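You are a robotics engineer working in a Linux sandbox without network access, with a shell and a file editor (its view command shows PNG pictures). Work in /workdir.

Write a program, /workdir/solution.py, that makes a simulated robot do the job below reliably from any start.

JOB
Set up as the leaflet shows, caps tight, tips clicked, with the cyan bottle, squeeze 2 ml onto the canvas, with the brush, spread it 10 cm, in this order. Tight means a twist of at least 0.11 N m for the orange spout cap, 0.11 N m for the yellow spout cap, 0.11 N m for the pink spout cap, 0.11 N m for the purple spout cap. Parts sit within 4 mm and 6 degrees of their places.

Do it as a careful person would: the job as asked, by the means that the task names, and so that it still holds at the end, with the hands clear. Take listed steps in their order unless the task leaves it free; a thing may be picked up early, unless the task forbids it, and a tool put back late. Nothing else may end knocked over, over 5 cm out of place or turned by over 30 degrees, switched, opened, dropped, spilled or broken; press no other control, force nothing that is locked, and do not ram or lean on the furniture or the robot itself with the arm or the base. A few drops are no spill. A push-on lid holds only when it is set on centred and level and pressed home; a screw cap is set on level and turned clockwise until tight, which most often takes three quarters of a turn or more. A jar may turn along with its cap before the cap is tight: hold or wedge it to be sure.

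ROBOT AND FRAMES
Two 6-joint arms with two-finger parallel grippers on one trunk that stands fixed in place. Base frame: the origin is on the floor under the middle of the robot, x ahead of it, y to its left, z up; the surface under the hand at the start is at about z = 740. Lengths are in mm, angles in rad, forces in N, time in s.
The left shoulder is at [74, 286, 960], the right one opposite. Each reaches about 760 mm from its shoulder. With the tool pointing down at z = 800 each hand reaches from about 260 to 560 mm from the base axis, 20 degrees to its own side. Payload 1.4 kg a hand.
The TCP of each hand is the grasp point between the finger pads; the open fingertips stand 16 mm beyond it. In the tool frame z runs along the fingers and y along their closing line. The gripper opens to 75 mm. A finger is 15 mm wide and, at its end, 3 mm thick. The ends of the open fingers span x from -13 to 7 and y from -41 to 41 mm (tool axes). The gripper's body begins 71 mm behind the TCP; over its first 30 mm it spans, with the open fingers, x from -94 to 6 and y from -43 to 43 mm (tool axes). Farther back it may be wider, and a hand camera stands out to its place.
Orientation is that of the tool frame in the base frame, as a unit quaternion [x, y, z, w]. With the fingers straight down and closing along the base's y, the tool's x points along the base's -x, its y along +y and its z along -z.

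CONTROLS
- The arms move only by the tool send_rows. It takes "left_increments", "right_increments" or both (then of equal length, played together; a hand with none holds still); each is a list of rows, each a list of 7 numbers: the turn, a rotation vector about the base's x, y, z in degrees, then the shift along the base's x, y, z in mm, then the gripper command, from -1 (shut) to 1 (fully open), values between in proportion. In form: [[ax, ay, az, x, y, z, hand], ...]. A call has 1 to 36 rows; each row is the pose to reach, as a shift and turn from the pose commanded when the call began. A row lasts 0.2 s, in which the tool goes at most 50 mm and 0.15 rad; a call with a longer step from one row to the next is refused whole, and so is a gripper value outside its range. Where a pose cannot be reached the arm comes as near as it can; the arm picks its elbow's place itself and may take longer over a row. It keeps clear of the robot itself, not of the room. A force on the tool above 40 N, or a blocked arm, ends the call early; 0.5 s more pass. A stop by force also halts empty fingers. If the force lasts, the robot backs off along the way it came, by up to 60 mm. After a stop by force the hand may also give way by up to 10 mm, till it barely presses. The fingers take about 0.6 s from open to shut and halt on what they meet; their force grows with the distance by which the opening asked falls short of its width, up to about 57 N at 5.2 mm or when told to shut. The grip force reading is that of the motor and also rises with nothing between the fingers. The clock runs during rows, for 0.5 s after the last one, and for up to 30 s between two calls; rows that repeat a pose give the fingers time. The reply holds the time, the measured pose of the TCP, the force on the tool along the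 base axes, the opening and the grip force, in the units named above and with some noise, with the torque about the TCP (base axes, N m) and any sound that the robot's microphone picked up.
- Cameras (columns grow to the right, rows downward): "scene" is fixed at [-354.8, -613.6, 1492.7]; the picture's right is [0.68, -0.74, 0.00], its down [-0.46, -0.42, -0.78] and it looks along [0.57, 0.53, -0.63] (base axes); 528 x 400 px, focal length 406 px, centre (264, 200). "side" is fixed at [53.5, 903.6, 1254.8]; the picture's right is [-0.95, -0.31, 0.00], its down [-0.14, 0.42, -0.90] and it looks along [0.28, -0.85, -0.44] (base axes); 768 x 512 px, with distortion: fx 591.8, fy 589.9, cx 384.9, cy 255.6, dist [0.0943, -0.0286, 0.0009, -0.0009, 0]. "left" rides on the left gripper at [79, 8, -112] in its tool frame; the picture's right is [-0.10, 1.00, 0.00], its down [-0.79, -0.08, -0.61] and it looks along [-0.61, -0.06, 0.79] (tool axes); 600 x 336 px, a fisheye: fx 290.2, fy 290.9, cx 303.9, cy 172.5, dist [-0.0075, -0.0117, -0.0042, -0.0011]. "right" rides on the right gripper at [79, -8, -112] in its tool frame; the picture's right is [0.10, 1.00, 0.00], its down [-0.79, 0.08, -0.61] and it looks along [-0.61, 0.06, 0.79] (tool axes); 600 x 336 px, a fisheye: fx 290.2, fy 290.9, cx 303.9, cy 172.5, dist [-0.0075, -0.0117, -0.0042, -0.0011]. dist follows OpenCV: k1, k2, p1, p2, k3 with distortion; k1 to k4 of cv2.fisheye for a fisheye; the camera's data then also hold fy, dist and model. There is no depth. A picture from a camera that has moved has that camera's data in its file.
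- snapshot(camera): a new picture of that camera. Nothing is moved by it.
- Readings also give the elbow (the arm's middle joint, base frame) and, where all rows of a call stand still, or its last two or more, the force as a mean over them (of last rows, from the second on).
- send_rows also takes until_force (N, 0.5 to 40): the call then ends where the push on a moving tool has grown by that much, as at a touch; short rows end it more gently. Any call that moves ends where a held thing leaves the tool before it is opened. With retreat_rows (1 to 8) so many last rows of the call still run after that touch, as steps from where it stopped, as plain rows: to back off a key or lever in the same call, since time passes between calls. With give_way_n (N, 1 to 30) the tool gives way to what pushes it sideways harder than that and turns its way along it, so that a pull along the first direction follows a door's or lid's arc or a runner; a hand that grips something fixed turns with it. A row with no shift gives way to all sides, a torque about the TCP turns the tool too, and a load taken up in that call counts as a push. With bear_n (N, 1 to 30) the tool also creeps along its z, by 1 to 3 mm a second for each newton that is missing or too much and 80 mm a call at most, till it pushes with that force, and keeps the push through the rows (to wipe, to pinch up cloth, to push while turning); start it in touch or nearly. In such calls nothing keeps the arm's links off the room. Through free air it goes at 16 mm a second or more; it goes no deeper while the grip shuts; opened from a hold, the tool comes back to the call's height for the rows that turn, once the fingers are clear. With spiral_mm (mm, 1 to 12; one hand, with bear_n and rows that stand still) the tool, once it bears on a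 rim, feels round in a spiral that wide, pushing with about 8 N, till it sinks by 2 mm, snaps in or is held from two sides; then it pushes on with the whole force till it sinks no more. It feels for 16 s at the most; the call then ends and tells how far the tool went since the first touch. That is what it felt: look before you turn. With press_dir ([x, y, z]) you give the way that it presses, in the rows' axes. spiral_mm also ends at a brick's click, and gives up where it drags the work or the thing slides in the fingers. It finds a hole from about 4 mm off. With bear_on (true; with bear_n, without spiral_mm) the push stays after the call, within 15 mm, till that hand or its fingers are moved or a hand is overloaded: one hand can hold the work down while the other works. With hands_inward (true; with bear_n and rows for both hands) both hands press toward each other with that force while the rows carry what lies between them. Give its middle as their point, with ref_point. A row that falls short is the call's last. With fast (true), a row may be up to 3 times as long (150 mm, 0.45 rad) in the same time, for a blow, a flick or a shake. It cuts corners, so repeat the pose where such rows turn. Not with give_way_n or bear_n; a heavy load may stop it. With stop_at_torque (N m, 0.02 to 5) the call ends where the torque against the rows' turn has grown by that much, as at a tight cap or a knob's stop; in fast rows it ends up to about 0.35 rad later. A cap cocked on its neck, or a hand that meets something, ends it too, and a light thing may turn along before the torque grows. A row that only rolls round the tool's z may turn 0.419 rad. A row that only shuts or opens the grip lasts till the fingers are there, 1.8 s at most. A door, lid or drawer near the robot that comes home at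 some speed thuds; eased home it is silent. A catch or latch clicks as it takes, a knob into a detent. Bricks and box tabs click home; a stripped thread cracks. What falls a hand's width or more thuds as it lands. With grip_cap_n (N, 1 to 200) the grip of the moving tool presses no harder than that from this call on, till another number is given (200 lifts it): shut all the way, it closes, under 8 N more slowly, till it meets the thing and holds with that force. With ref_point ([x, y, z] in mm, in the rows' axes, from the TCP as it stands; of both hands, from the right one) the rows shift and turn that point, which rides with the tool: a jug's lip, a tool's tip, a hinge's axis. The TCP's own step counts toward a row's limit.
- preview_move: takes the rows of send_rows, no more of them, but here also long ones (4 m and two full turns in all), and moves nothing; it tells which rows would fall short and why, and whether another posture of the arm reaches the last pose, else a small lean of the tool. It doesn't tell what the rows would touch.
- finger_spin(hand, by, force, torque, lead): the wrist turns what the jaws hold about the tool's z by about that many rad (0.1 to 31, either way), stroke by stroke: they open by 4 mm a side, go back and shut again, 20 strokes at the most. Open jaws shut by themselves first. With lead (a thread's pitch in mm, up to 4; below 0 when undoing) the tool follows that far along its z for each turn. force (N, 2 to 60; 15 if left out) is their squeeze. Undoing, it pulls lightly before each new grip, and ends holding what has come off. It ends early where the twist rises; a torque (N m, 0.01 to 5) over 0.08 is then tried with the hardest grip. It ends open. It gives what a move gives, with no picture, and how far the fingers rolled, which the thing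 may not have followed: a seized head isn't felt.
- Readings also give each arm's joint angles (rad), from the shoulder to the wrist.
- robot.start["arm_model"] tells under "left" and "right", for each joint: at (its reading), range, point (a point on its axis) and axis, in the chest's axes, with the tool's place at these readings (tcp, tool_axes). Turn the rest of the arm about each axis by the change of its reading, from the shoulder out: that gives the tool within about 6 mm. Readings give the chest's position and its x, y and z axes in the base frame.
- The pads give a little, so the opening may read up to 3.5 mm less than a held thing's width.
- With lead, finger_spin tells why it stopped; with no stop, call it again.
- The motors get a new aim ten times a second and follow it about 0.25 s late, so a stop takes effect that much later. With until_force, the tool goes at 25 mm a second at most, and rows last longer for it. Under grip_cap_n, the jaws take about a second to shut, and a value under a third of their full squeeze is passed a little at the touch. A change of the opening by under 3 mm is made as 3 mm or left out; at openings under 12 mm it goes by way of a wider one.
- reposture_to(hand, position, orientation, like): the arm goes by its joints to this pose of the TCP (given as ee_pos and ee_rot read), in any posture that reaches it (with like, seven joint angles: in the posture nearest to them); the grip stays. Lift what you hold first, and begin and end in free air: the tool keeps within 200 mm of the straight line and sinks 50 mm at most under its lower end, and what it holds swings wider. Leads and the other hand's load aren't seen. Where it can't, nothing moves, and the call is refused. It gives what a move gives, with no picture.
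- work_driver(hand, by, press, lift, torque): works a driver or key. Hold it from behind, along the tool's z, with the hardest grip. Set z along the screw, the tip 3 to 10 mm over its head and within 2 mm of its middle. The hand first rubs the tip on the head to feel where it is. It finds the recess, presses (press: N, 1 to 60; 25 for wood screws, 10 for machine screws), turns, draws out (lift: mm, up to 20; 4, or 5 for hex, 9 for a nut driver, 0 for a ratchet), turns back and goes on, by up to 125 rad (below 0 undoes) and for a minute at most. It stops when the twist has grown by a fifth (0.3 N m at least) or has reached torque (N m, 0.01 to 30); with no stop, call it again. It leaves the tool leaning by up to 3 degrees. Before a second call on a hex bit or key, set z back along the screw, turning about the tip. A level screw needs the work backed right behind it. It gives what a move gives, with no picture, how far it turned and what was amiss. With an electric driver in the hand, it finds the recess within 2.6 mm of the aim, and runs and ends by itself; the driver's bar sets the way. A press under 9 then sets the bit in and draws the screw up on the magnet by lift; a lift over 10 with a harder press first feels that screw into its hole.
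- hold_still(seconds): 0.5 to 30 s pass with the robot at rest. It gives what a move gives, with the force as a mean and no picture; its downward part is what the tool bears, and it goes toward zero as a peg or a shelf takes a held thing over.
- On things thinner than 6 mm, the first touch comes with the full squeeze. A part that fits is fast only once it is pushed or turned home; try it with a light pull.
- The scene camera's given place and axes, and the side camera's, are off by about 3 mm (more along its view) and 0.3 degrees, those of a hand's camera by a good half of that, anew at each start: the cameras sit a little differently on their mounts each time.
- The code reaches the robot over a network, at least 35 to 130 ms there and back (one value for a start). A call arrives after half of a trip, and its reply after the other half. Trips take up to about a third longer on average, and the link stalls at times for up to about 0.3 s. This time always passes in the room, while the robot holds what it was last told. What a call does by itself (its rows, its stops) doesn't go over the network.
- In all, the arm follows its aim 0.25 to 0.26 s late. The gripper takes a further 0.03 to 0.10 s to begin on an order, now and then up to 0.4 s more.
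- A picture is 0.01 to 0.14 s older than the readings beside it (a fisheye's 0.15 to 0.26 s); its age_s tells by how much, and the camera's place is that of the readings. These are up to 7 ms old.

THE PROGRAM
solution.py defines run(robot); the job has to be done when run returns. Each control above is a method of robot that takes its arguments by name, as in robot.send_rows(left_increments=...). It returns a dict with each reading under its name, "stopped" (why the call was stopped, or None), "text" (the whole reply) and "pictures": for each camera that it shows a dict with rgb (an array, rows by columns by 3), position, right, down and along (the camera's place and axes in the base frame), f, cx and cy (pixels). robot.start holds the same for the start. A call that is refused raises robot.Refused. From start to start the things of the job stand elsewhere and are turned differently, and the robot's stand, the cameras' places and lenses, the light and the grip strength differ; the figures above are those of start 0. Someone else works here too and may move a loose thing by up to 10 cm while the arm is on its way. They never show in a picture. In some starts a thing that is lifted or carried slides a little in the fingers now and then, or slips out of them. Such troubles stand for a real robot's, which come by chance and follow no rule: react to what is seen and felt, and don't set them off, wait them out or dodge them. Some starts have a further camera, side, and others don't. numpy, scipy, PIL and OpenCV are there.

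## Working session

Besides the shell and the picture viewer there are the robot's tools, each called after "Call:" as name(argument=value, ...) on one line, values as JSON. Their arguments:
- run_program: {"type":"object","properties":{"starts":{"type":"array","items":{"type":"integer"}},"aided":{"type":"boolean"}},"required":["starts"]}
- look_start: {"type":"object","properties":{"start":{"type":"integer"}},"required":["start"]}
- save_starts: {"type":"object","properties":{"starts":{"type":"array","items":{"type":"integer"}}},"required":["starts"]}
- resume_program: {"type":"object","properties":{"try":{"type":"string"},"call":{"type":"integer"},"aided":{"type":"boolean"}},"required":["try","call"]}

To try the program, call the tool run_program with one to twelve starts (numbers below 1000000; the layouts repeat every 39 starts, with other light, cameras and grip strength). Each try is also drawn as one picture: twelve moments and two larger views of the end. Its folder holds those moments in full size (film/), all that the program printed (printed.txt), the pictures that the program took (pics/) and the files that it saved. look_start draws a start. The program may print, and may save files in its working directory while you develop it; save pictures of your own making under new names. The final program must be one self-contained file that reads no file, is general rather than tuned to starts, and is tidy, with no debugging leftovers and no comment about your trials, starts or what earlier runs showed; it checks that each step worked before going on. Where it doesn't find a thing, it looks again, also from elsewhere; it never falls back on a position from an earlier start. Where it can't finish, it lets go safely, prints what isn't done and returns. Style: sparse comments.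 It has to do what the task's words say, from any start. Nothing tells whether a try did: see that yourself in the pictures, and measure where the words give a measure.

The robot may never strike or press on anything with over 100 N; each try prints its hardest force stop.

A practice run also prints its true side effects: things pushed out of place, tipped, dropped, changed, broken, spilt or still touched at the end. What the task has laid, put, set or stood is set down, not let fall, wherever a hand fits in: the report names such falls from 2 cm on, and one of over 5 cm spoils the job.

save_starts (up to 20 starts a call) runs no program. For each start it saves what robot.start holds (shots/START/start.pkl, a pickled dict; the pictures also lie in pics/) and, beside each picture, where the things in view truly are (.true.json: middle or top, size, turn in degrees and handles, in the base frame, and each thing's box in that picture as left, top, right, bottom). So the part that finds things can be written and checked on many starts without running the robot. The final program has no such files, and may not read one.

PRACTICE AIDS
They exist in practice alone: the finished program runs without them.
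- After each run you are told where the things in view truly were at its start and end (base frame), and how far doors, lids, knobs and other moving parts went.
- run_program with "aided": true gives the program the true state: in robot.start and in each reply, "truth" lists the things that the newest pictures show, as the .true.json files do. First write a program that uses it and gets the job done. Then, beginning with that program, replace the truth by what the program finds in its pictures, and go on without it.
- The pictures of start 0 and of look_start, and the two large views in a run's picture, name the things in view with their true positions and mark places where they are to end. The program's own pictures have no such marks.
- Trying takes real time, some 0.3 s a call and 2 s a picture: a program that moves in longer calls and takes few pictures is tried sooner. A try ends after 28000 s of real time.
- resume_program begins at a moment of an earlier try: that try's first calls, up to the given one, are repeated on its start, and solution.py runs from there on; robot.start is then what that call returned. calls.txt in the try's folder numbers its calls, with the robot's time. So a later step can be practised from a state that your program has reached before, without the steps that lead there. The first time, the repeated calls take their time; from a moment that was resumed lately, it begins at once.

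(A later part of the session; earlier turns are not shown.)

Call:
run_program(starts=[13,14,16,17,18,19,20,21,22,24,25,26], aided=true)

```text
start 13: the program ran to its end; ended at 1344 s after 597 calls; force stops 0; side effects: none; picture: runs/025_start13/film.png
truly, at the start (base frame, mm): stool riser middle [302.0, 311.0, 770.0], turned 124.0 degrees; stool riser middle [407.0, 270.0, 770.0], turned -93.0 degrees; stool riser middle [335.0, 395.0, 770.0], turned 115.0 degrees; stool riser middle [330.0, 216.0, 770.0], turned -82.0 degrees; canvas middle [510.0, 335.0, 799.0], turned -90.0 degrees; short orange bottle middle [324.0, -399.0, 795.0], turned 18.0 degrees; short yellow bottle middle [481.0, -394.0, 795.0], turned 91.0 degrees; short pink bottle middle [679.0, -204.0, 795.0], turned 170.0 degrees; short purple bottle middle [331.0, -247.0, 795.0], turned -89.0 degrees; small drip cup middle [528.0, -243.0, 770.0], turned -176.0 degrees; orange spout cap middle [259.0, -231.0, 760.0], turned 91.0 degrees; orange spout tip middle [392.0, -439.0, 749.0], turned 27.0 degrees; yellow spout cap middle [327.0, -319.0, 760.0], turned -79.0 degrees; yellow spout tip middle [402.0, -388.0, 749.0], turned -49.0 degrees; pink spout cap middle [628.0, -484.0, 760.0], turned 137.0 degrees; pink spout tip middle [631.0, -423.0, 749.0], turned 23.0 degrees
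truly, at the end (base frame, mm): stool riser middle [386.0, 105.0, 784.0], turned 90.0 degrees; stool riser middle [471.0, 105.0, 784.0], turned -90.0 degrees; stool riser middle [387.0, -104.0, 784.0], turned 90.0 degrees; stool riser middle [471.0, -106.0, 784.0], turned -180.0 degrees; canvas middle [432.0, 0.0, 823.0], turned -86.0 degrees; short orange bottle middle [559.0, 136.0, 809.0], turned -12.0 degrees; short yellow bottle middle [557.0, 68.0, 809.0], turned -6.0 degrees; short pink bottle middle [679.0, -204.0, 795.0], turned 170.0 degrees; short purple bottle middle [559.0, -68.0, 809.0], turned 122.0 degrees; small drip cup middle [557.0, -135.0, 784.0], turned -126.0 degrees; orange spout cap middle [559.0, 136.0, 871.0], turned 17.0 degrees; orange spout tip middle [559.0, 136.0, 891.0], turned 107.0 degrees; yellow spout cap middle [557.0, 68.0, 871.0], turned -121.0 degrees; yellow spout tip middle [557.0, 68.0, 891.0], turned 12.0 degrees; pink spout cap middle [641.0, -488.0, 760.0], turned 137.0 degrees; pink spout tip middle [641.0, -488.0, 779.0], turned 13.0 degrees
GAVE UP pink bottle the pink bottle cannot be reached
GAVE UP pink cap the pink cap cannot be reached
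GAVE UP purple tip the fingers missed the purple tip
CRASH squeezing the paint
volume 0.00 reach 0

start 14: the program ran to its end; ended at 1207 s after 656 calls; force stops 0; side effects: none; picture: runs/025_start14/film.png
truly, at the start (base frame, mm): stool riser middle [408.0, 423.0, 770.0], turned -80.0 degrees; stool riser middle [360.0, 317.0, 770.0], turned 128.0 degrees; stool riser middle [331.0, 195.0, 770.0], turned 3.0 degrees; stool riser middle [445.0, 292.0, 770.0], turned 169.0 degrees; canvas middle [560.0, 385.0, 799.0], turned -90.0 degrees; short orange bottle middle [539.0, -467.0, 795.0], turned -3.0 degrees; short yellow bottle middle [340.0, -162.0, 795.0], turned 73.0 degrees; short pink bottle middle [328.0, -413.0, 795.0], turned -176.0 degrees; short purple bottle middle [496.0, -369.0, 795.0], turned 167.0 degrees; small drip cup middle [656.0, -214.0, 770.0], turned 12.0 degrees; orange spout cap middle [597.0, -350.0, 760.0], turned 91.0 degrees; orange spout tip middle [559.0, -227.0, 749.0], turned 22.0 degrees; yellow spout cap middle [359.0, -480.0, 760.0], turned -155.0 degrees; yellow spout tip middle [369.0, -68.0, 749.0], turned 157.0 degrees; pink spout cap middle [465.0, -240.0, 760.0], turned 88.0 degrees; pink spout tip middle [364.0, 119.0, 749.0], turned -164.0 degrees
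truly, at the end (base frame, mm): stool riser middle [495.0, 100.0, 784.0], turned -82.0 degrees; stool riser middle [363.0, 344.0, 770.0], turned 131.0 degrees; stool riser middle [523.0, -107.0, 784.0], turned -82.0 degrees; stool riser middle [422.0, -124.0, 786.0], turned -169.0 degrees; canvas middle [685.0, 368.0, 749.0], turned -89.0 degrees; short orange bottle middle [539.0, -467.0, 795.0], turned -3.0 degrees; short yellow bottle middle [340.0, -162.0, 795.0], turned 73.0 degrees; short pink bottle middle [328.0, -413.0, 795.0], turned -176.0 degrees; short purple bottle middle [496.0, -369.0, 795.0], turned 167.0 degrees; small drip cup middle [656.0, -214.0, 770.0], turned 12.0 degrees; orange spout cap middle [597.0, -350.0, 760.0], turned 91.0 degrees; orange spout tip middle [559.0, -227.0, 749.0], turned 22.0 degrees; yellow spout cap middle [359.0, -480.0, 760.0], turned -155.0 degrees; yellow spout tip middle [369.0, -68.0, 749.0], turned 157.0 degrees; pink spout cap middle [465.0, -240.0, 760.0], turned 88.0 degrees; pink spout tip middle [359.0, 117.0, 749.0], turned -166.0 degrees
GAVE UP riser 3 the fingers missed the riser
GAVE UP riser 4 the riser was not found
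GAVE UP canvas no free way for the arm
volume 0.00 reach 0

start 16: the program ran to its end; ended at 2449 s after 1160 calls; force stops 0; side effects: spilled 20 ml or g; something was spilt; picture: runs/025_start16/film.png
truly, at the start (base frame, mm): stool riser middle [290.0, 304.0, 770.0], turned -69.0 degrees; stool riser middle [282.0, 228.0, 770.0], turned 123.0 degrees; stool riser middle [307.0, 425.0, 770.0], turned -116.0 degrees; stool riser middle [326.0, 560.0, 770.0], turned -13.0 degrees; canvas middle [510.0, 435.0, 799.0], turned -90.0 degrees; short orange bottle middle [410.0, -331.0, 795.0], turned 28.0 degrees; short yellow bottle middle [618.0, -369.0, 795.0], turned 142.0 degrees; short pink bottle middle [282.0, -329.0, 795.0], turned -41.0 degrees; short purple bottle middle [368.0, -251.0, 795.0], turned 177.0 degrees; small drip cup middle [435.0, -205.0, 770.0], turned 7.0 degrees; orange spout cap middle [280.0, -97.0, 760.0], turned -176.0 degrees; orange spout tip middle [485.0, -141.0, 749.0], turned 165.0 degrees; yellow spout cap middle [300.0, -242.0, 760.0], turned -137.0 degrees; yellow spout tip middle [455.0, -138.0, 749.0], turned -86.0 degrees; pink spout cap middle [397.0, -138.0, 760.0], turned -47.0 degrees; pink spout tip middle [289.0, -139.0, 749.0], turned -135.0 degrees
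truly, at the end (base frame, mm): stool riser middle [386.0, -5.0, 784.0], turned -91.0 degrees; stool riser middle [471.0, 206.0, 784.0], turned 180.0 degrees; stool riser middle [386.0, 205.0, 784.0], turned 179.0 degrees; stool riser middle [470.0, -4.0, 784.0], turned -90.0 degrees; canvas middle [427.0, 102.0, 823.0], turned -89.0 degrees; short orange bottle middle [558.0, 236.0, 809.0], turned -82.0 degrees; short yellow bottle middle [559.0, 169.0, 809.0], turned 21.0 degrees; short pink bottle middle [557.0, 100.0, 809.0], turned -125.0 degrees; short purple bottle middle [559.0, 31.0, 809.0], turned 135.0 degrees; small drip cup middle [557.0, -37.0, 784.0], turned 28.0 degrees; orange spout cap middle [558.0, 236.0, 871.0], turned 90.0 degrees; orange spout tip middle [558.0, 236.0, 891.0], turned -123.0 degrees; yellow spout cap middle [559.0, 169.0, 871.0], turned 80.0 degrees; yellow spout tip middle [559.0, 169.0, 891.0], turned -33.0 degrees; pink spout cap middle [557.0, 100.0, 871.0], turned -155.0 degrees; pink spout tip middle [557.0, 100.0, 891.0], turned -84.0 degrees
volume 0.00 reach 0

start 17: the program ran to its end; ended at 2108 s after 946 calls; force stops 0; side effects: none; picture: runs/025_start17/film.png
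truly, at the start (base frame, mm): stool riser middle [430.0, 224.0, 770.0], turned -100.0 degrees; stool riser middle [487.0, 371.0, 770.0], turned 101.0 degrees; stool riser middle [437.0, 513.0, 770.0], turned -63.0 degrees; stool riser middle [401.0, 288.0, 770.0], turned -89.0 degrees; canvas middle [610.0, 335.0, 799.0], turned -90.0 degrees; short orange bottle middle [552.0, -476.0, 795.0], turned 1.0 degrees; short yellow bottle middle [465.0, -321.0, 795.0], turned -107.0 degrees; short pink bottle middle [351.0, -341.0, 795.0], turned 146.0 degrees; short purple bottle middle [394.0, -155.0, 795.0], turned -89.0 degrees; small drip cup middle [555.0, -397.0, 770.0], turned -21.0 degrees; orange spout cap middle [725.0, -389.0, 760.0], turned 49.0 degrees; orange spout tip middle [647.0, -207.0, 749.0], turned 53.0 degrees; yellow spout cap middle [523.0, -226.0, 760.0], turned 99.0 degrees; yellow spout tip middle [663.0, -340.0, 749.0], turned -175.0 degrees; pink spout cap middle [691.0, -295.0, 760.0], turned -114.0 degrees; pink spout tip middle [702.0, -240.0, 749.0], turned 54.0 degrees
truly, at the end (base frame, mm): stool riser middle [571.0, -106.0, 784.0], turned -179.0 degrees; stool riser middle [487.0, -105.0, 784.0], turned 90.0 degrees; stool riser middle [571.0, 104.0, 784.0], turned -90.0 degrees; stool riser middle [487.0, 104.0, 784.0], turned -90.0 degrees; canvas middle [532.0, -34.0, 823.0], turned -81.0 degrees; short orange bottle middle [659.0, 137.0, 809.0], turned -73.0 degrees; short yellow bottle middle [658.0, 68.0, 809.0], turned -170.0 degrees; short pink bottle middle [659.0, 0.0, 809.0], turned 68.0 degrees; short purple bottle middle [659.0, -69.0, 809.0], turned 162.0 degrees; small drip cup middle [658.0, -137.0, 784.0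], turned 48.0 degrees; orange spout cap middle [659.0, 137.0, 871.0], turned -5.0 degrees; orange spout tip middle [669.0, -212.0, 746.0], turned 58.0 degrees; yellow spout cap middle [658.0, 68.0, 871.0], turned 16.0 degrees; yellow spout tip middle [658.0, 68.0, 891.0], turned -104.0 degrees; pink spout cap middle [659.0, 0.0, 871.0], turned -153.0 degrees; pink spout tip middle [659.0, 0.0, 891.0], turned 84.0 degrees
GAVE UP orange tip the orange tip has been moved
volume 3.27 reach 122

start 18: the program ran to its end; ended at 1521 s after 650 calls; force stops 0; side effects: none; picture: runs/025_start18/film.png
truly, at the start (base frame, mm): stool riser middle [338.0, 253.0, 770.0], turned 61.0 degrees; stool riser middle [253.0, 421.0, 770.0], turned 133.0 degrees; stool riser middle [243.0, 292.0, 770.0], turned -57.0 degrees; stool riser middle [321.0, 330.0, 770.0], turned 10.0 degrees; canvas middle [460.0, 335.0, 799.0], turned -90.0 degrees; short orange bottle middle [511.0, -495.0, 795.0], turned 8.0 degrees; short yellow bottle middle [245.0, -194.0, 795.0], turned -111.0 degrees; short pink bottle middle [229.0, -478.0, 795.0], turned 146.0 degrees; short purple bottle middle [465.0, -231.0, 795.0], turned -153.0 degrees; small drip cup middle [317.0, -356.0, 770.0], turned -158.0 degrees; orange spout cap middle [572.0, -405.0, 760.0], turned 54.0 degrees; orange spout tip middle [534.0, -273.0, 749.0], turned 2.0 degrees; yellow spout cap middle [236.0, -281.0, 760.0], turned 164.0 degrees; yellow spout tip middle [575.0, -90.0, 749.0], turned 105.0 degrees; pink spout cap middle [395.0, -238.0, 760.0], turned 86.0 degrees; pink spout tip middle [475.0, -409.0, 749.0], turned 113.0 degrees
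truly, at the end (base frame, mm): stool riser middle [421.0, -104.0, 784.0], turned 90.0 degrees; stool riser middle [336.0, 105.0, 784.0], turned 90.0 degrees; stool riser middle [336.0, -106.0, 784.0], turned 0.0 degrees; stool riser middle [421.0, 104.0, 784.0], turned 0.0 degrees; canvas middle [379.0, 2.0, 823.0], turned -89.0 degrees; short orange bottle middle [507.0, 137.0, 809.0], turned -139.0 degrees; short yellow bottle middle [509.0, 67.0, 809.0], turned 142.0 degrees; short pink bottle middle [509.0, 0.0, 809.0], turned 36.0 degrees; short purple bottle middle [509.0, -68.0, 809.0], turned -167.0 degrees; small drip cup middle [508.0, -136.0, 784.0], turned -48.0 degrees; orange spout cap middle [507.0, 137.0, 871.0], turned -99.0 degrees; orange spout tip middle [507.0, 137.0, 891.0], turned 32.0 degrees; yellow spout cap middle [509.0, 67.0, 871.0], turned 43.0 degrees; yellow spout tip middle [575.0, -90.0, 749.0], turned 105.0 degrees; pink spout cap middle [509.0, 0.0, 871.0], turned -69.0 degrees; pink spout tip middle [509.0, 0.0, 891.0], turned 143.0 degrees
GAVE UP yellow tip the yellow tip cannot be reached
volume 2.71 reach 117

start 19: the program ran to its end; ended at 1673 s after 732 calls; force stops 0; side effects: none; picture: runs/025_start19/film.png
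truly, at the start (base frame, mm): stool riser middle [409.0, 401.0, 770.0], turned -40.0 degrees; stool riser middle [450.0, 252.0, 770.0], turned -12.0 degrees; stool riser middle [312.0, 325.0, 770.0], turned 169.0 degrees; stool riser middle [377.0, 243.0, 770.0], turned 15.0 degrees; canvas middle [560.0, 335.0, 799.0], turned -90.0 degrees; short orange bottle middle [372.0, -235.0, 795.0], turned -87.0 degrees; short yellow bottle middle [481.0, -302.0, 795.0], turned 123.0 degrees; short pink bottle middle [462.0, -550.0, 795.0], turned 92.0 degrees; short purple bottle middle [390.0, -416.0, 795.0], turned 82.0 degrees; small drip cup middle [402.0, -338.0, 770.0], turned -74.0 degrees; orange spout cap middle [600.0, -278.0, 760.0], turned -91.0 degrees; orange spout tip middle [322.0, -281.0, 749.0], turned -111.0 degrees; yellow spout cap middle [494.0, -452.0, 760.0], turned -114.0 degrees; yellow spout tip middle [637.0, -210.0, 749.0], turned 9.0 degrees; pink spout cap middle [650.0, -404.0, 760.0], turned 26.0 degrees; pink spout tip middle [550.0, -247.0, 749.0], turned -86.0 degrees
truly, at the end (base frame, mm): stool riser middle [437.0, -105.0, 784.0], turned -90.0 degrees; stool riser middle [520.0, 104.0, 784.0], turned 0.0 degrees; stool riser middle [521.0, -104.0, 784.0], turned 90.0 degrees; stool riser middle [437.0, 105.0, 784.0], turned 0.0 degrees; canvas middle [479.0, 1.0, 823.0], turned -90.0 degrees; short orange bottle middle [608.0, 137.0, 809.0], turned 154.0 degrees; short yellow bottle middle [609.0, 69.0, 809.0], turned 49.0 degrees; short pink bottle middle [609.0, -1.0, 809.0], turned 20.0 degrees; short purple bottle middle [609.0, -68.0, 809.0], turned 13.0 degrees; small drip cup middle [608.0, -136.0, 784.0], turned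 -43.0 degrees; orange spout cap middle [608.0, 137.0, 871.0], turned -155.0 degrees; orange spout tip middle [608.0, 137.0, 891.0], turned -41.0 degrees; yellow spout cap middle [609.0, 69.0, 871.0], turned -162.0 degrees; yellow spout tip middle [609.0, 69.0, 891.0], turned 33.0 degrees; pink spout cap middle [609.0, -1.0, 871.0], turned -49.0 degrees; pink spout tip middle [609.0, -1.0, 891.0], turned -56.0 degrees
volume 4.22 reach 114

start 20: the program ran to its end; ended at 2071 s after 949 calls; force stops 0; side effects: none; picture: runs/025_start20/film.png
truly, at the start (base frame, mm): stool riser middle [326.0, 560.0, 770.0], turned 7.0 degrees; stool riser middle [416.0, 411.0, 770.0], turned 28.0 degrees; stool riser middle [418.0, 537.0, 770.0], turned 122.0 degrees; stool riser middle [329.0, 227.0, 770.0], turned 9.0 degrees; canvas middle [560.0, 435.0, 799.0], turned -90.0 degrees; short orange bottle middle [375.0, -388.0, 795.0], turned -41.0 degrees; short yellow bottle middle [454.0, -344.0, 795.0], turned -88.0 degrees; short pink bottle middle [411.0, -143.0, 795.0], turned 14.0 degrees; short purple bottle middle [659.0, -298.0, 795.0], turned -15.0 degrees; small drip cup middle [667.0, -402.0, 770.0], turned -149.0 degrees; orange spout cap middle [614.0, -173.0, 760.0], turned 8.0 degrees; orange spout tip middle [479.0, -255.0, 749.0], turned 26.0 degrees; yellow spout cap middle [334.0, -160.0, 760.0], turned -136.0 degrees; yellow spout tip middle [586.0, -128.0, 749.0], turned 147.0 degrees; pink spout cap middle [543.0, -313.0, 760.0], turned -60.0 degrees; pink spout tip middle [335.0, -272.0, 749.0], turned -44.0 degrees
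truly, at the end (base frame, mm): stool riser middle [436.0, 204.0, 784.0], turned 0.0 degrees; stool riser middle [521.0, 205.0, 784.0], turned 0.0 degrees; stool riser middle [521.0, -4.0, 784.0], turned 91.0 degrees; stool riser middle [437.0, -4.0, 784.0], turned 0.0 degrees; canvas middle [478.0, 101.0, 823.0], turned -90.0 degrees; short orange bottle middle [609.0, 235.0, 809.0], turned -102.0 degrees; short yellow bottle middle [607.0, 168.0, 809.0], turned 155.0 degrees; short pink bottle middle [607.0, 100.0, 809.0], turned -122.0 degrees; short purple bottle middle [608.0, 33.0, 809.0], turned -108.0 degrees; small drip cup middle [607.0, -36.0, 784.0], turned -109.0 degrees; orange spout cap middle [609.0, 235.0, 871.0], turned -93.0 degrees; orange spout tip middle [609.0, 235.0, 891.0], turned 76.0 degrees; yellow spout cap middle [607.0, 168.0, 871.0], turned 112.0 degrees; yellow spout tip middle [607.0, 168.0, 891.0], turned 155.0 degrees; pink spout cap middle [607.0, 100.0, 871.0], turned -151.0 degrees; pink spout tip middle [607.0, 100.0, 891.0], turned -4.0 degrees
volume 2.59 reach 128

start 21: the program ran to its end; ended at 1531 s after 646 calls; force stops 0; side effects: none; picture: runs/025_start21/film.png
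truly, at the start (base frame, mm): stool riser middle [335.0, 444.0, 770.0], turned 109.0 degrees; stool riser middle [284.0, 303.0, 770.0], turned 49.0 degrees; stool riser middle [289.0, 590.0, 770.0], turned 1.0 degrees; stool riser middle [330.0, 520.0, 770.0], turned -155.0 degrees; canvas middle [510.0, 435.0, 799.0], turned -90.0 degrees; short orange bottle middle [334.0, -437.0, 795.0], turned 127.0 degrees; short yellow bottle middle [322.0, -195.0, 795.0], turned -92.0 degrees; short pink bottle middle [316.0, -358.0, 795.0], turned 7.0 degrees; short purple bottle middle [415.0, -382.0, 795.0], turned -19.0 degrees; small drip cup middle [431.0, -165.0, 770.0], turned -179.0 degrees; orange spout cap middle [577.0, -259.0, 760.0], turned 46.0 degrees; orange spout tip middle [270.0, -228.0, 749.0], turned 122.0 degrees; yellow spout cap middle [322.0, -271.0, 760.0], turned 52.0 degrees; yellow spout tip middle [598.0, -135.0, 749.0], turned -107.0 degrees; pink spout cap middle [384.0, -297.0, 760.0], turned -104.0 degrees; pink spout tip middle [371.0, -108.0, 749.0], turned 14.0 degrees
truly, at the end (base frame, mm): stool riser middle [471.0, -6.0, 784.0], turned 90.0 degrees; stool riser middle [387.0, -4.0, 784.0], turned 91.0 degrees; stool riser middle [387.0, 205.0, 784.0], turned -90.0 degrees; stool riser middle [471.0, 205.0, 784.0], turned 180.0 degrees; canvas middle [427.0, 100.0, 823.0], turned -88.0 degrees; short orange bottle middle [558.0, 236.0, 809.0], turned 128.0 degrees; short yellow bottle middle [557.0, 168.0, 809.0], turned 140.0 degrees; short pink bottle middle [557.0, 100.0, 809.0], turned -57.0 degrees; short purple bottle middle [558.0, 31.0, 809.0], turned 0.0 degrees; small drip cup middle [558.0, -37.0, 784.0], turned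 -159.0 degrees; orange spout cap middle [558.0, 236.0, 871.0], turned 21.0 degrees; orange spout tip middle [558.0, 236.0, 891.0], turned -178.0 degrees; yellow spout cap middle [557.0, 168.0, 871.0], turned -62.0 degrees; yellow spout tip middle [557.0, 168.0, 891.0], turned -97.0 degrees; pink spout cap middle [557.0, 100.0, 871.0], turned 110.0 degrees; pink spout tip middle [557.0, 100.0, 891.0], turned 34.0 degrees
volume 2.62 reach 122

start 22: the program ran to its end; ended at 1844 s after 788 calls; force stops 0; side effects: none; picture: runs/025_start22/film.png
truly, at the start (base frame, mm): stool riser middle [279.0, 304.0, 770.0], turned -178.0 degrees; stool riser middle [263.0, 471.0, 770.0], turned -74.0 degrees; stool riser middle [239.0, 229.0, 770.0], turned -153.0 degrees; stool riser middle [348.0, 394.0, 770.0], turned -144.0 degrees; canvas middle [460.0, 385.0, 799.0], turned -90.0 degrees; short orange bottle middle [227.0, -448.0, 795.0], turned 11.0 degrees; short yellow bottle middle [247.0, -234.0, 795.0], turned -153.0 degrees; short pink bottle middle [321.0, -198.0, 795.0], turned -170.0 degrees; short purple bottle middle [337.0, -356.0, 795.0], turned -99.0 degrees; small drip cup middle [453.0, -391.0, 770.0], turned 66.0 degrees; orange spout cap middle [581.0, -202.0, 760.0], turned 23.0 degrees; orange spout tip middle [187.0, -12.0, 749.0], turned -165.0 degrees; yellow spout cap middle [463.0, -279.0, 760.0], turned 146.0 degrees; yellow spout tip middle [375.0, -225.0, 749.0], turned -65.0 degrees; pink spout cap middle [337.0, -438.0, 760.0], turned 87.0 degrees; pink spout tip middle [489.0, -198.0, 749.0], turned 161.0 degrees
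truly, at the end (base frame, mm): stool riser middle [419.0, 156.0, 784.0], turned -180.0 degrees; stool riser middle [337.0, -55.0, 784.0], turned -90.0 degrees; stool riser middle [336.0, 155.0, 784.0], turned 180.0 degrees; stool riser middle [421.0, -54.0, 784.0], turned 180.0 degrees; canvas middle [376.0, 49.0, 823.0], turned -88.0 degrees; short orange bottle middle [508.0, 185.0, 809.0], turned -39.0 degrees; short yellow bottle middle [509.0, 118.0, 809.0], turned 65.0 degrees; short pink bottle middle [509.0, 50.0, 809.0], turned 120.0 degrees; short purple bottle middle [509.0, -18.0, 809.0], turned 166.0 degrees; small drip cup middle [508.0, -85.0, 784.0], turned 136.0 degrees; orange spout cap middle [508.0, 185.0, 871.0], turned -120.0 degrees; orange spout tip middle [187.0, -12.0, 749.0], turned -165.0 degrees; yellow spout cap middle [509.0, 118.0, 871.0], turned -28.0 degrees; yellow spout tip middle [509.0, 118.0, 891.0], turned -14.0 degrees; pink spout cap middle [509.0, 50.0, 871.0], turned 50.0 degrees; pink spout tip middle [509.0, 50.0, 891.0], turned -168.0 degrees
GAVE UP orange tip the orange tip has been moved
volume 3.65 reach 122

start 24: the program ran to its end; ended at 1883 s after 800 calls; force stops 0; side effects: none; picture: runs/025_start24/film.png
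truly, at the start (base frame, mm): stool riser middle [484.0, 465.0, 770.0], turned 67.0 degrees; stool riser middle [454.0, 392.0, 770.0], turned -78.0 degrees; stool riser middle [452.0, 291.0, 770.0], turned 158.0 degrees; stool riser middle [398.0, 199.0, 770.0], turned 3.0 degrees; canvas middle [610.0, 385.0, 799.0], turned -90.0 degrees; short orange bottle middle [357.0, -382.0, 795.0], turned 46.0 degrees; short yellow bottle middle [474.0, -193.0, 795.0], turned 9.0 degrees; short pink bottle middle [386.0, -482.0, 795.0], turned 152.0 degrees; short purple bottle middle [533.0, -348.0, 795.0], turned 84.0 degrees; small drip cup middle [686.0, -299.0, 770.0], turned 94.0 degrees; orange spout cap middle [397.0, -179.0, 760.0], turned -84.0 degrees; orange spout tip middle [396.0, -291.0, 749.0], turned -62.0 degrees; yellow spout cap middle [514.0, -455.0, 760.0], turned -119.0 degrees; yellow spout tip middle [542.0, -203.0, 749.0], turned 4.0 degrees; pink spout cap middle [596.0, -162.0, 760.0], turned -96.0 degrees; pink spout tip middle [655.0, -508.0, 749.0], turned -64.0 degrees
truly, at the end (base frame, mm): stool riser middle [487.0, 155.0, 784.0], turned 90.0 degrees; stool riser middle [571.0, 155.0, 784.0], turned -90.0 degrees; stool riser middle [487.0, -54.0, 784.0], turned 180.0 degrees; stool riser middle [571.0, -56.0, 784.0], turned -90.0 degrees; canvas middle [531.0, 48.0, 823.0], turned -90.0 degrees; short orange bottle middle [658.0, 187.0, 809.0], turned -61.0 degrees; short yellow bottle middle [657.0, 119.0, 809.0], turned -124.0 degrees; short pink bottle middle [658.0, 50.0, 809.0], turned 88.0 degrees; short purple bottle middle [659.0, -17.0, 809.0], turned -2.0 degrees; small drip cup middle [659.0, -85.0, 784.0], turned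 62.0 degrees; orange spout cap middle [658.0, 187.0, 871.0], turned 173.0 degrees; orange spout tip middle [658.0, 187.0, 891.0], turned -12.0 degrees; yellow spout cap middle [657.0, 119.0, 871.0], turned 144.0 degrees; yellow spout tip middle [657.0, 119.0, 891.0], turned 95.0 degrees; pink spout cap middle [658.0, 50.0, 871.0], turned -176.0 degrees; pink spout tip middle [658.0, 50.0, 891.0], turned 6.0 degrees
volume 3.36 reach 119

start 25: the program ran to its end; ended at 1152 s after 493 calls; force stops 0; side effects: none; picture: runs/025_start25/film.png
truly, at the start (base frame, mm): stool riser middle [485.0, 303.0, 770.0], turned -10.0 degrees; stool riser middle [456.0, 448.0, 770.0], turned 85.0 degrees; stool riser middle [476.0, 369.0, 770.0], turned -92.0 degrees; stool riser middle [402.0, 334.0, 770.0], turned -169.0 degrees; canvas middle [610.0, 335.0, 799.0], turned -90.0 degrees; short orange bottle middle [664.0, -519.0, 795.0], turned -150.0 degrees; short yellow bottle middle [513.0, -251.0, 795.0], turned -171.0 degrees; short pink bottle middle [458.0, -373.0, 795.0], turned 114.0 degrees; short purple bottle middle [405.0, -221.0, 795.0], turned 19.0 degrees; small drip cup middle [537.0, -369.0, 770.0], turned 126.0 degrees; orange spout cap middle [463.0, -447.0, 760.0], turned 20.0 degrees; orange spout tip middle [369.0, -131.0, 749.0], turned 69.0 degrees; yellow spout cap middle [675.0, -231.0, 760.0], turned 42.0 degrees; yellow spout tip middle [405.0, -149.0, 749.0], turned -13.0 degrees; pink spout cap middle [786.0, -439.0, 760.0], turned -127.0 degrees; pink spout tip middle [655.0, -434.0, 749.0], turned 175.0 degrees
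truly, at the end (base frame, mm): stool riser middle [487.0, -104.0, 784.0], turned 0.0 degrees; stool riser middle [571.0, -104.0, 784.0], turned 89.0 degrees; stool riser middle [487.0, 106.0, 784.0], turned -90.0 degrees; stool riser middle [571.0, 106.0, 784.0], turned -180.0 degrees; canvas middle [528.0, 0.0, 823.0], turned -90.0 degrees; short orange bottle middle [659.0, 135.0, 809.0], turned 121.0 degrees; short yellow bottle middle [659.0, 68.0, 809.0], turned -10.0 degrees; short pink bottle middle [659.0, 0.0, 809.0], turned 164.0 degrees; short purple bottle middle [659.0, -68.0, 809.0], turned 29.0 degrees; small drip cup middle [537.0, -369.0, 770.0], turned 126.0 degrees; orange spout cap middle [659.0, 135.0, 871.0], turned -50.0 degrees; orange spout tip middle [369.0, -131.0, 749.0], turned 69.0 degrees; yellow spout cap middle [659.0, 68.0, 871.0], turned -68.0 degrees; yellow spout tip middle [405.0, -149.0, 749.0], turned -13.0 degrees; pink spout cap middle [786.0, -439.0, 760.0], turned -127.0 degrees; pink spout tip middle [655.0, -434.0, 749.0], turned 175.0 degrees
GAVE UP pink cap the pink cap cannot be reached
GAVE UP purple cap the purple cap does not go into its place
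volume 0.00 reach 0

start 26: the program ran to its end; ended at 1467 s after 660 calls; force stops 0; side effects: none; picture: runs/025_start26/film.png
truly, at the start (base frame, mm): stool riser middle [281.0, 390.0, 770.0], turned -44.0 degrees; stool riser middle [382.0, 372.0, 770.0], turned -28.0 degrees; stool riser middle [271.0, 569.0, 770.0], turned 105.0 degrees; stool riser middle [401.0, 502.0, 770.0], turned 77.0 degrees; canvas middle [510.0, 435.0, 799.0], turned -90.0 degrees; short orange bottle middle [295.0, -253.0, 795.0], turned 82.0 degrees; short yellow bottle middle [380.0, -416.0, 795.0], turned -75.0 degrees; short pink bottle middle [272.0, -394.0, 795.0], turned 87.0 degrees; short purple bottle middle [371.0, -176.0, 795.0], turned 119.0 degrees; small drip cup middle [618.0, -241.0, 770.0], turned 47.0 degrees; orange spout cap middle [467.0, -331.0, 760.0], turned 86.0 degrees; orange spout tip middle [285.0, -328.0, 749.0], turned -94.0 degrees; yellow spout cap middle [641.0, -80.0, 760.0], turned -62.0 degrees; yellow spout tip middle [589.0, -332.0, 749.0], turned 92.0 degrees; pink spout cap middle [301.0, -134.0, 760.0], turned -32.0 degrees; pink spout tip middle [519.0, -223.0, 749.0], turned -6.0 degrees
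truly, at the end (base frame, mm): stool riser middle [470.0, 206.0, 784.0], turned -90.0 degrees; stool riser middle [469.0, -4.0, 784.0], turned -1.0 degrees; stool riser middle [386.0, -6.0, 784.0], turned 90.0 degrees; stool riser middle [387.0, 205.0, 784.0], turned 90.0 degrees; canvas middle [428.0, 101.0, 823.0], turned -90.0 degrees; short orange bottle middle [557.0, 236.0, 809.0], turned 58.0 degrees; short yellow bottle middle [559.0, 168.0, 809.0], turned 65.0 degrees; short pink bottle middle [559.0, 99.0, 809.0], turned 109.0 degrees; short purple bottle middle [559.0, 31.0, 809.0], turned 90.0 degrees; small drip cup middle [558.0, -35.0, 784.0], turned 97.0 degrees; orange spout cap middle [557.0, 236.0, 871.0], turned 150.0 degrees; orange spout tip middle [557.0, 236.0, 891.0], turned -34.0 degrees; yellow spout cap middle [641.0, -80.0, 760.0], turned -62.0 degrees; yellow spout tip middle [589.0, -332.0, 749.0], turned 92.0 degrees; pink spout cap middle [559.0, 99.0, 871.0], turned -64.0 degrees; pink spout tip middle [559.0, 99.0, 891.0], turned 74.0 degrees
GAVE UP yellow cap the yellow cap cannot be reached
GAVE UP yellow tip the yellow tip cannot be reached
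volume 2.26 reach 118
```

```bash
cd /workdir/runs; for s in 13 14 16 17 18 19 20 21 22 24 25 26; do echo "== $s"; grep -h "STEP\|TROUBLE\|GAVE\|SLID\|CRASH" 025_start$s/log.txt | awk '/STEP/{step=$0; sub(/.*STEP /,"",step); next} {print step" | "$0}' | sed -E 's/ c[0-9]+\]/]/' | cut -c1-130 | awk '{k=$0; sub(/\[[0-9]+ t[0-9]+\]/,"",k); if(k==last){n++} else {if(n)print "     (x"n" more)"; print; n=0}; last=k}' | head -24; done
```

```text
== 13
riser 1 | [40 t110]   own? riser 57.62 [ 2.25 -0.1   0.81 -0.13  6.29  0.06] [0.67 0.16 0.4  0.19 0.59 0.27] SLID
pink bottle | [182 t402] TROUBLE the pink bottle cannot be reached
     (x4 more)
pink bottle | [182 t402] GAVE UP pink bottle the pink bottle cannot be reached
pink cap | [312 t746] TROUBLE the pink cap cannot be reached
     (x4 more)
pink cap | [314 t750] GAVE UP pink cap the pink cap cannot be reached
purple cap | [326 t779]   own? purple cap 40.26 [ 1.35 -0.27 -5.84  0.03 -5.96  0.02] [0.82 0.55 0.55 0.5  0.69 0.3 ] SLID
pink tip | [485 t1111]   both? pink tip 0.17 [ 2.19 -0.33 -4.66  0.08 -1.19 -0.07] SLID
purple tip | [511 t1165]   own? purple tip 85.46 [ -3.35   0.12   0.81   0.06 -38.59   0.05] [2.63 1.15 1.57 1.3  3.46 0.3 ] SLID
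purple tip | [511 t1165] TROUBLE a place is out of reach
purple tip | [528 t1203] TROUBLE the fingers missed the purple tip
     (x3 more)
purple tip | [561 t1266] GAVE UP purple tip the fingers missed the purple tip
squeezing the paint | [596 t1340] TROUBLE the cyan bottle slipped from the fingers
squeezing the paint | [596 t1340] CRASH Traceback (most recent call last):
== 14
riser 3 | [81 t202] TROUBLE the riser slipped from the fingers
riser 3 | [148 t314] TROUBLE a place is out of reach
     (x1 more)
riser 3 | [183 t374] TROUBLE the fingers missed the riser
     (x1 more)
riser 3 | [192 t393] GAVE UP riser 3 the fingers missed the riser
riser 4 | [250 t485] TROUBLE the riser was not found
     (x4 more)
riser 4 | [478 t854] GAVE UP riser 4 the riser was not found
canvas | [486 t873] TROUBLE the fingers missed the canvas
canvas | [554 t996] TROUBLE the canvas was not found
canvas | [614 t1107] TROUBLE the arm was stopped on its way
canvas | [634 t1156] TROUBLE the fingers missed the canvas
canvas | [650 t1189] TROUBLE no free way for the arm
canvas | [651 t1192] GAVE UP canvas no free way for the arm
== 16
riser 2 | [48 t126] TROUBLE the riser has been moved
orange bottle | [185 t400]   own? orange bottle 27.57 [-4.72  1.03 12.2  -0.05 -4.73  0.1 ] [1.79 0.76 0.24 0.57 1.34 0.3 ] SLID
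orange tip | [487 t1167]   own? orange tip 48.11 [ 0.54 -0.14  2.76  0.01 19.07 -0.05] [3.17 0.68 1.41 0.55 2.83 0.3 ] SLID
orange tip | [566 t1308] TROUBLE the orange tip does not go into its place
orange tip | [596 t1367]   own? orange tip 47.78 [-1.21 -0.31  5.92  0.09 17.87 -0.16] [3.24 0.7  1.35 0.56 2.99 0.3 ] SLID
orange tip | [684 t1522] TROUBLE the orange tip does not go into its place
yellow tip | [750 t1646]   own? yellow tip 26.63 [-0.34 -0.22  4.38  0.07 17.55  0.  ] [3.29 0.72 1.51 0.71 3.86 0.3 ] SLID
yellow tip | [825 t1780] TROUBLE the yellow tip does not go into its place
yellow tip | [879 t1888]   own? yellow tip 43.98 [ 0.29  0.1   3.53 -0.06 19.32 -0.02] [3.2  0.69 1.48 0.61 3.23 0.3 ] SLID
yellow tip | [934 t1987] TROUBLE the yellow tip does not go into its place
== 17
riser 1 | [37 t103]   own? riser 255.51 [ 3.31 -0.21 -0.15  0.12  9.5  -0.16] [0.76 0.16 0.31 0.16 0.36 0.28] SLID
riser 1 | [46 t120] TROUBLE the riser does not sit in its place
     (x3 more)
riser 2 | [184 t393]   own? riser 30.45 [ 2.09 -0.13  0.21  0.01  5.99  0.01] [0.71 0.17 0.42 0.2  0.76 0.26] SLID
yellow cap | [511 t1115]   own? yellow cap 29.52 [ 2.24  0.07 -1.45 -0.14  5.3   0.15] [1.02 0.47 0.19 0.31 0.57 0.3 ] SLID
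orange tip | [696 t1617] TROUBLE the fingers missed the orange tip
orange tip | [701 t1626] TROUBLE the orange tip has been moved
     (x3 more)
orange tip | [716 t1654] GAVE UP orange tip the orange tip has been moved
purple tip | [832 t1869]   own? purple tip 29.33 [-0.51  0.09  3.65  0.01 12.65 -0.05] [3.16 1.29 0.66 0.89 2.38 0.3 ] SLID
spreading it | [923 t2053]   own? brush 45.41 [-5.03  0.18 -5.92  0.14 -3.22  0.03] [0.41 0.65 0.81 0.52 0.38 0.22] SLID
== 18
orange cap | [261 t541]   own? orange cap 54.22 [ -1.21  -0.11   0.89  -0.25 -14.9    0.21] [0.95 0.89 0.28 1.21 1.33 0.3 ] SLID
orange cap | [261 t541] TROUBLE a place is out of reach
orange cap | [265 t554]   own? orange cap 164.84 [ 0.37  0.18 -0.51 -0.01 11.58  0.02] [1.05 0.2  0.46 0.23 0.55 0.3 ] SLID
yellow tip | [497 t1170] TROUBLE the yellow tip cannot be reached
     (x4 more)
yellow tip | [497 t1170] GAVE UP yellow tip the yellow tip cannot be reached
squeezing the paint | [573 t1336]   own? cyan bottle 60.37 [-6.43  2.01 14.85 -0.29 -9.2   0.51] [1.05 0.72 0.88 0.81 1.24 0.27] S
squeezing the paint | [573 t1336] TROUBLE a place is out of reach
spreading it | [626 t1462]   own? brush 31.30 [-4.44  0.62 -4.98 -0.05 -3.9  -0.19] [0.31 0.64 0.91 0.62 0.34 0.22] SLID
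spreading it | [642 t1500]   own? brush 29.70 [ 0.59  0.71 -1.53  0.21 -2.99 -0.53] [0.22 0.64 0.66 0.57 0.3  0.15] SLID
== 19
== 20
riser 1 | [37 t103]   own? riser 418.01 [ 5.53 -0.05  1.9   0.14 15.22 -0.08] [0.81 0.17 0.46 0.21 0.54 0.27] SLID
riser 1 | [40 t111]   own? riser 126.23 [ 5.24  0.4   1.99 -0.41 14.29 -0.29] [1.25 0.19 0.28 0.21 1.43 0.29] SLID
riser 1 | [49 t130] TROUBLE the riser does not sit in its place
     (x3 more)
yellow cap | [478 t1016]   own? yellow cap 27.35 [ 2.89  0.41 -2.86 -0.23 -4.25  0.21] [0.85 0.41 0.41 0.39 0.84 0.3 ] SLID
yellow cap | [486 t1030]   own? yellow cap 30.29 [-3.66 -0.41  4.55  0.09  3.25 -0.21] [0.79 0.37 0.47 0.33 0.66 0.3 ] SLID
pink cap | [565 t1235]   own? pink cap 49.95 [ 3.87  0.44 -3.95  0.01 -5.67 -0.03] [0.98 0.47 0.35 0.39 0.85 0.3 ] SLID
pink cap | [568 t1242]   own? pink cap 67.14 [ 5.83  0.42 -7.19  0.27 -4.09 -0.31] [0.73 0.37 0.4  0.38 0.87 0.3 ] SLID
pink cap | [568 t1242]   both? pink cap 0.22 [-6.71 -0.48  7.56 -0.02 10.81  0.08] SLID
pink cap | [576 t1255]   own? pink cap 87.84 [-7.03 -0.81  8.61  0.03  5.55 -0.07] [1.1  0.49 0.37 0.38 0.88 0.3 ] SLID
purple cap | [638 t1418]   own? purple cap 36.42 [ 2.01  0.26 -2.57 -0.14 -9.13  0.05] [1.22 0.84 0.37 1.29 2.   0.3 ] SLID
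purple cap | [638 t1418] TROUBLE a place is out of reach
purple cap | [642 t1428]   own? purple cap 46.72 [-1.91 -0.03  1.64  0.17  6.91 -0.12] [0.33 0.95 0.57 0.75 0.33 0.3 ] SLID
spreading it | [925 t2011]   own? brush 76.53 [ -2.65   0.23   1.19  -0.05 -10.96  -0.02] [0.29 0.79 1.52 1.53 0.35 0.23] SLID
== 21
purple bottle | [229 t506]   own? purple bottle 87.53 [-1.52  0.68  8.59 -0.21 -5.35  0.21] [1.49 1.46 0.69 0.92 0.93 0.3 ] SLID
yellow cap | [317 t717]   own? yellow cap 80.34 [  3.29   0.59  -4.66   0.02 -11.27  -0.03] [1.09 0.3  0.3  0.51 2.05 0.3 ] SLID
== 22
orange cap | [244 t533]   own? orange cap 47.01 [-4.31  0.28  4.38 -0.19 -8.47  0.19] [0.79 1.03 0.22 0.68 0.51 0.3 ] SLID
yellow cap | [294 t683]   own? yellow cap 62.60 [  3.6   -0.38  -4.27  -0.02 -10.21   0.12] [1.24 1.08 0.44 2.22 2.59 0.3 ] SLID
yellow cap | [294 t683] TROUBLE a place is out of reach
yellow cap | [298 t695]   own? yellow cap 68.48 [-2.74  0.45  2.38 -0.14  7.09  0.17] [1.11 0.16 0.59 0.24 0.67 0.3 ] SLID
pink cap | [374 t902]   own? pink cap 54.29 [ 3.34 -0.22 -3.13 -0.14 -6.56  0.06] [0.67 0.61 0.39 0.53 0.65 0.3 ] SLID
orange tip | [486 t1200] TROUBLE the orange tip has been moved
     (x4 more)
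orange tip | [524 t1292] GAVE UP orange tip the orange tip has been moved
yellow tip | [543 t1333]   own? yellow tip 29.19 [-0.6  -0.17  3.98 -0.04 12.43  0.06] [2.97 1.29 1.12 0.95 2.44 0.3 ] SLID
yellow tip | [618 t1474] TROUBLE the yellow tip does not go into its place
yellow tip | [639 t1516]   own? yellow tip 25.19 [-0.28 -0.17  3.31 -0.04 12.7   0.02] [2.98 1.27 0.99 0.97 2.53 0.3 ] SLID
pink tip | [662 t1568]   own? pink tip 26.07 [-1.86  0.21  6.5  -0.   11.5   0.02] [2.45 2.19 1.09 1.97 2.37 0.3 ] SLID
pink tip | [662 t1568]   both? pink tip 0.31 [ 2.67 -0.16 -6.3   0.02 -0.7   0.02] SLID
== 24
riser 3 | [78 t188]   own? riser 40.33 [-1.51  0.04 -0.54 -0.17 -5.18  0.18] [0.76 0.17 0.42 0.2  0.6  0.26] SLID
orange cap | [229 t505]   own? orange cap 53.97 [ 4.43  0.76 -4.5   0.16 -5.67 -0.01] [1.15 0.29 0.34 0.48 2.06 0.3 ] SLID
orange cap | [229 t505] TROUBLE a place is out of reach
orange cap | [233 t517]   own? orange cap 78.44 [-3.73 -0.76  3.54  0.15  6.26 -0.09] [0.45 0.85 0.47 0.52 0.33 0.3 ] SLID
orange cap | [254 t558]   own? orange cap 42.30 [ 2.63  0.65 -1.89  0.3  -8.21 -0.19] [1.13 0.29 0.38 0.5  2.06 0.3 ] SLID
orange cap | [254 t558] TROUBLE a place is out of reach
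orange cap | [258 t570]   own? orange cap 99.07 [-2.82 -0.87  2.32  0.17  8.44 -0.16] [0.43 0.79 0.44 0.59 0.37 0.3 ] SLID
yellow tip | [602 t1481]   both? yellow tip 0.16 [-2.94  0.2   7.22  0.04 -1.58 -0.03] SLID
== 25
pink cap | [420 t996] TROUBLE the pink cap cannot be reached
     (x4 more)
pink cap | [422 t1000] GAVE UP pink cap the pink cap cannot be reached
purple cap | [434 t1036]   own? purple cap 29.87 [ 3.51 -0.24 -3.63 -0.19  5.53  0.25] [1.17 0.53 0.2  0.35 0.66 0.3 ] SLID
purple cap | [486 t1135] TROUBLE the purple cap does not go into its place
purple cap | [487 t1137] GAVE UP purple cap the purple cap does not go into its place
== 26
riser 3 | [88 t206] TROUBLE the riser does not sit in its place
     (x1 more)
riser 3 | [129 t285]   own? riser 25.33 [ 3.16 -0.11  1.79 -0.   10.68 -0.37] [0.61 0.17 0.73 0.19 1.61 0.23] SLID
yellow cap | [377 t815] TROUBLE the yellow cap cannot be reached
     (x4 more)
yellow cap | [377 t815] GAVE UP yellow cap the yellow cap cannot be reached
pink cap | [391 t850]   own? pink cap 27.33 [ 3.19  0.34 -3.39  0.03 -4.02  0.  ] [0.68 0.34 0.4  0.33 0.65 0.3 ] SLID
purple cap | [441 t985]   own? purple cap 35.00 [  1.58  -0.35  -2.03  -0.35 -10.11   0.21] [1.2  0.75 0.42 1.42 2.34 0.3 ] SLID
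yellow tip | [528 t1183] TROUBLE the yellow tip cannot be reached
     (x4 more)
yellow tip | [530 t1187] GAVE UP yellow tip the yellow tip cannot be reached
spreading it | [653 t1450]   both? brush 0.19 [ 4.23 -1.08 -8.18  0.08  6.97 -0.26] SLID
```

```bash
cd /workdir/runs; grep -h "DOSETEST" 025_start16/log.txt | cut -c1-140; grep -A12 CRASH 025_start13/log.txt | cut -c1-160; grep -B12 "cyan bottle slipped" 025_start13/log.txt | cut -c1-200; for s in 17 18 19 20 21 22 24 26; do echo $s $(grep -h "DOSE \|cap_n': 12" 025_start$s/log.txt | sed -E "s/.*gf ([0-9.]+).*/F\1/; s/.*volume ([0-9.]+).*/V\1/"); done
```

```text
[1069 t2252 c217] DOSETEST dip 50 closing -0.00 volume 1.79 [ 4.8  -7.81  1.  ] az -60.00
[1074 t2259 c217] DOSETEST dip 50 closing -0.00 volume 3.06 [ 4.18 -5.93  1.  ] az -60.00
[1082 t2277 c218] DOSETEST dip 30 closing -0.00 volume 1.77 [  5.99 -11.18   1.  ] az -60.00
[1087 t2284 c218] DOSETEST dip 30 closing -0.00 volume 4.04 [  5.65 -11.17   1.  ] az -60.00
[1096 t2312 c219] DOSETEST dip 15 closing 0.00 volume 0.71 [-21.16  12.99   1.  ] az 150.00
[1101 t2319 c219] DOSETEST dip 15 closing 0.00 volume 0.95 [-19.64  10.9    1.  ] az 150.00
[1109 t2338 c220] DOSETEST dip 30 closing 0.75 volume 1.48 [17.    5.57  1.  ] az 0.00
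[1114 t2345 c220] DOSETEST dip 30 closing 0.75 volume 1.99 [15.74  7.06  1.  ] az 0.00
[1123 t2371 c221] DOSETEST dip 50 closing -0.49 volume 1.48 [-4.77 11.05  1.  ] az 120.00
[1128 t2377 c221] DOSETEST dip 50 closing -0.49 volume 2.89 [-2.39 10.62  1.  ] az 120.00
[1135 t2395 c222] DOSETEST dip 0 closing 0.17 volume 0.24 [ 23.53 -16.77   1.  ] az -30.00
[1140 t2402 c222] DOSETEST dip 0 closing 0.17 volume 0.61 [ 21.43 -14.42   1.  ] az -30.00
[1146 t2412 c223] DOSETEST dip 40 closing 0.26 volume 1.64 [ 9.57 -6.63  1.  ] az -45.00
[1151 t2419 c223] DOSETEST dip 40 closing 0.26 volume 3.12 [-2.81 -9.51  1.  ] az -45.00
[1151 t2419 c223] DOSETEST none 60 0.00 inf
[596 t1340 c132] CRASH Traceback (most recent call last):
  File "solution.py", line 2317, in run
    w.insist(*step)
    ~~~~~~~~^^^^^^^
  File "solution.py", line 1720, in insist
    return step(*arguments)
  File "solution.py", line 2078, in squeeze_paint
    DEV.dose_test(self, arm)  # dev
    ~~~~~~~~~~~~~^^^^^^^^^^^
  File "solution.py", line 2303, in dose_test
    w.put_away(arm)
    ~~~~~~~~~~^^^^^
  File "solution.py", line 1874, in put_away
[592 t1325 c131]   both? cyan bottle 0.00 [ 0.41 -0.11 -4.19 -0.03 -2.9   0.06] 
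[592 t1325 c131]    gauge cyan bottle [-1.36  0.56 -0.18 -0.01 -0.04 -0.02] [1.13 0.9  0.84 0.34 0.45 0.34]
[592 t1325 c131]    gauge right [ 0.  0.  0.  0. -0. -0.] [0.7  0.7  0.7  0.15 0.15 0.15]
[592 t1325 c131] measured cyan bottle (np.float64(1.0), np.float64(45.0)) [ 433.41 -290.93  766.62] lean 1.24 
[593 t1330 c131]   sent l lag [-11.   1.   0.   5.   4.  -6.] miss [-1.2 -3.3 -2. ] gap 9.50 gf 0.10 F [2.5, -0.1, 1.3] T [-0.02, -0.06, 0.01]  
[593 t1330 c131]   TEXT ['stops so far: 6']
[594 t1336 c132]   sent r lag [ -5.   1. -12.  18.  16.  -8.] miss [ 61.7 164.8  85.1] gap 44.50 gf 5.80 F [1.3, 0.1, -1.3] T [-0.05, 0.01, 0.01]  
[594 t1336 c132]   TEXT ['stops so far: 6']
[595 t1338 c132]   sent r lag [ 111.  623. -777.  472.  685.  421.] miss [ 92.5 130.4  53. ] gap 33.60 gf 0.10 F [2.5, -0.9, -1.0] T [0.07, -0.02, 0.03]  stopped in row 5 (right hand): the held thing 
[595 t1338 c132]   TEXT ['stops so far: 6', 'stopped in row 5 (right hand): the held thing left the tool; the commanded pose is now the measured one']
[596 t1340 c132]   sent r lag [ -1. -10.   5.  -2.  -5.   2.] miss [1.3 0.6 0. ] gap 0.00 gf 43.20 F [-4.8, -1.1, 0.5] T [0.05, -0.05, 0.02]  
[596 t1340 c132]   TEXT ['stops so far: 6']
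[596 t1340 c132] TROUBLE the cyan bottle slipped from the fingers
17 F11.30 V1.54 V3.27
18 F11.20 V1.30 V2.71
19 F11.40 V1.99 V4.22
20 F11.40 V2.59
21 F10.70 V1.54 V2.62
22 F10.10 V1.70 V3.65
24 F10.60 V1.61 V3.36
26 F11.90 V2.26
```

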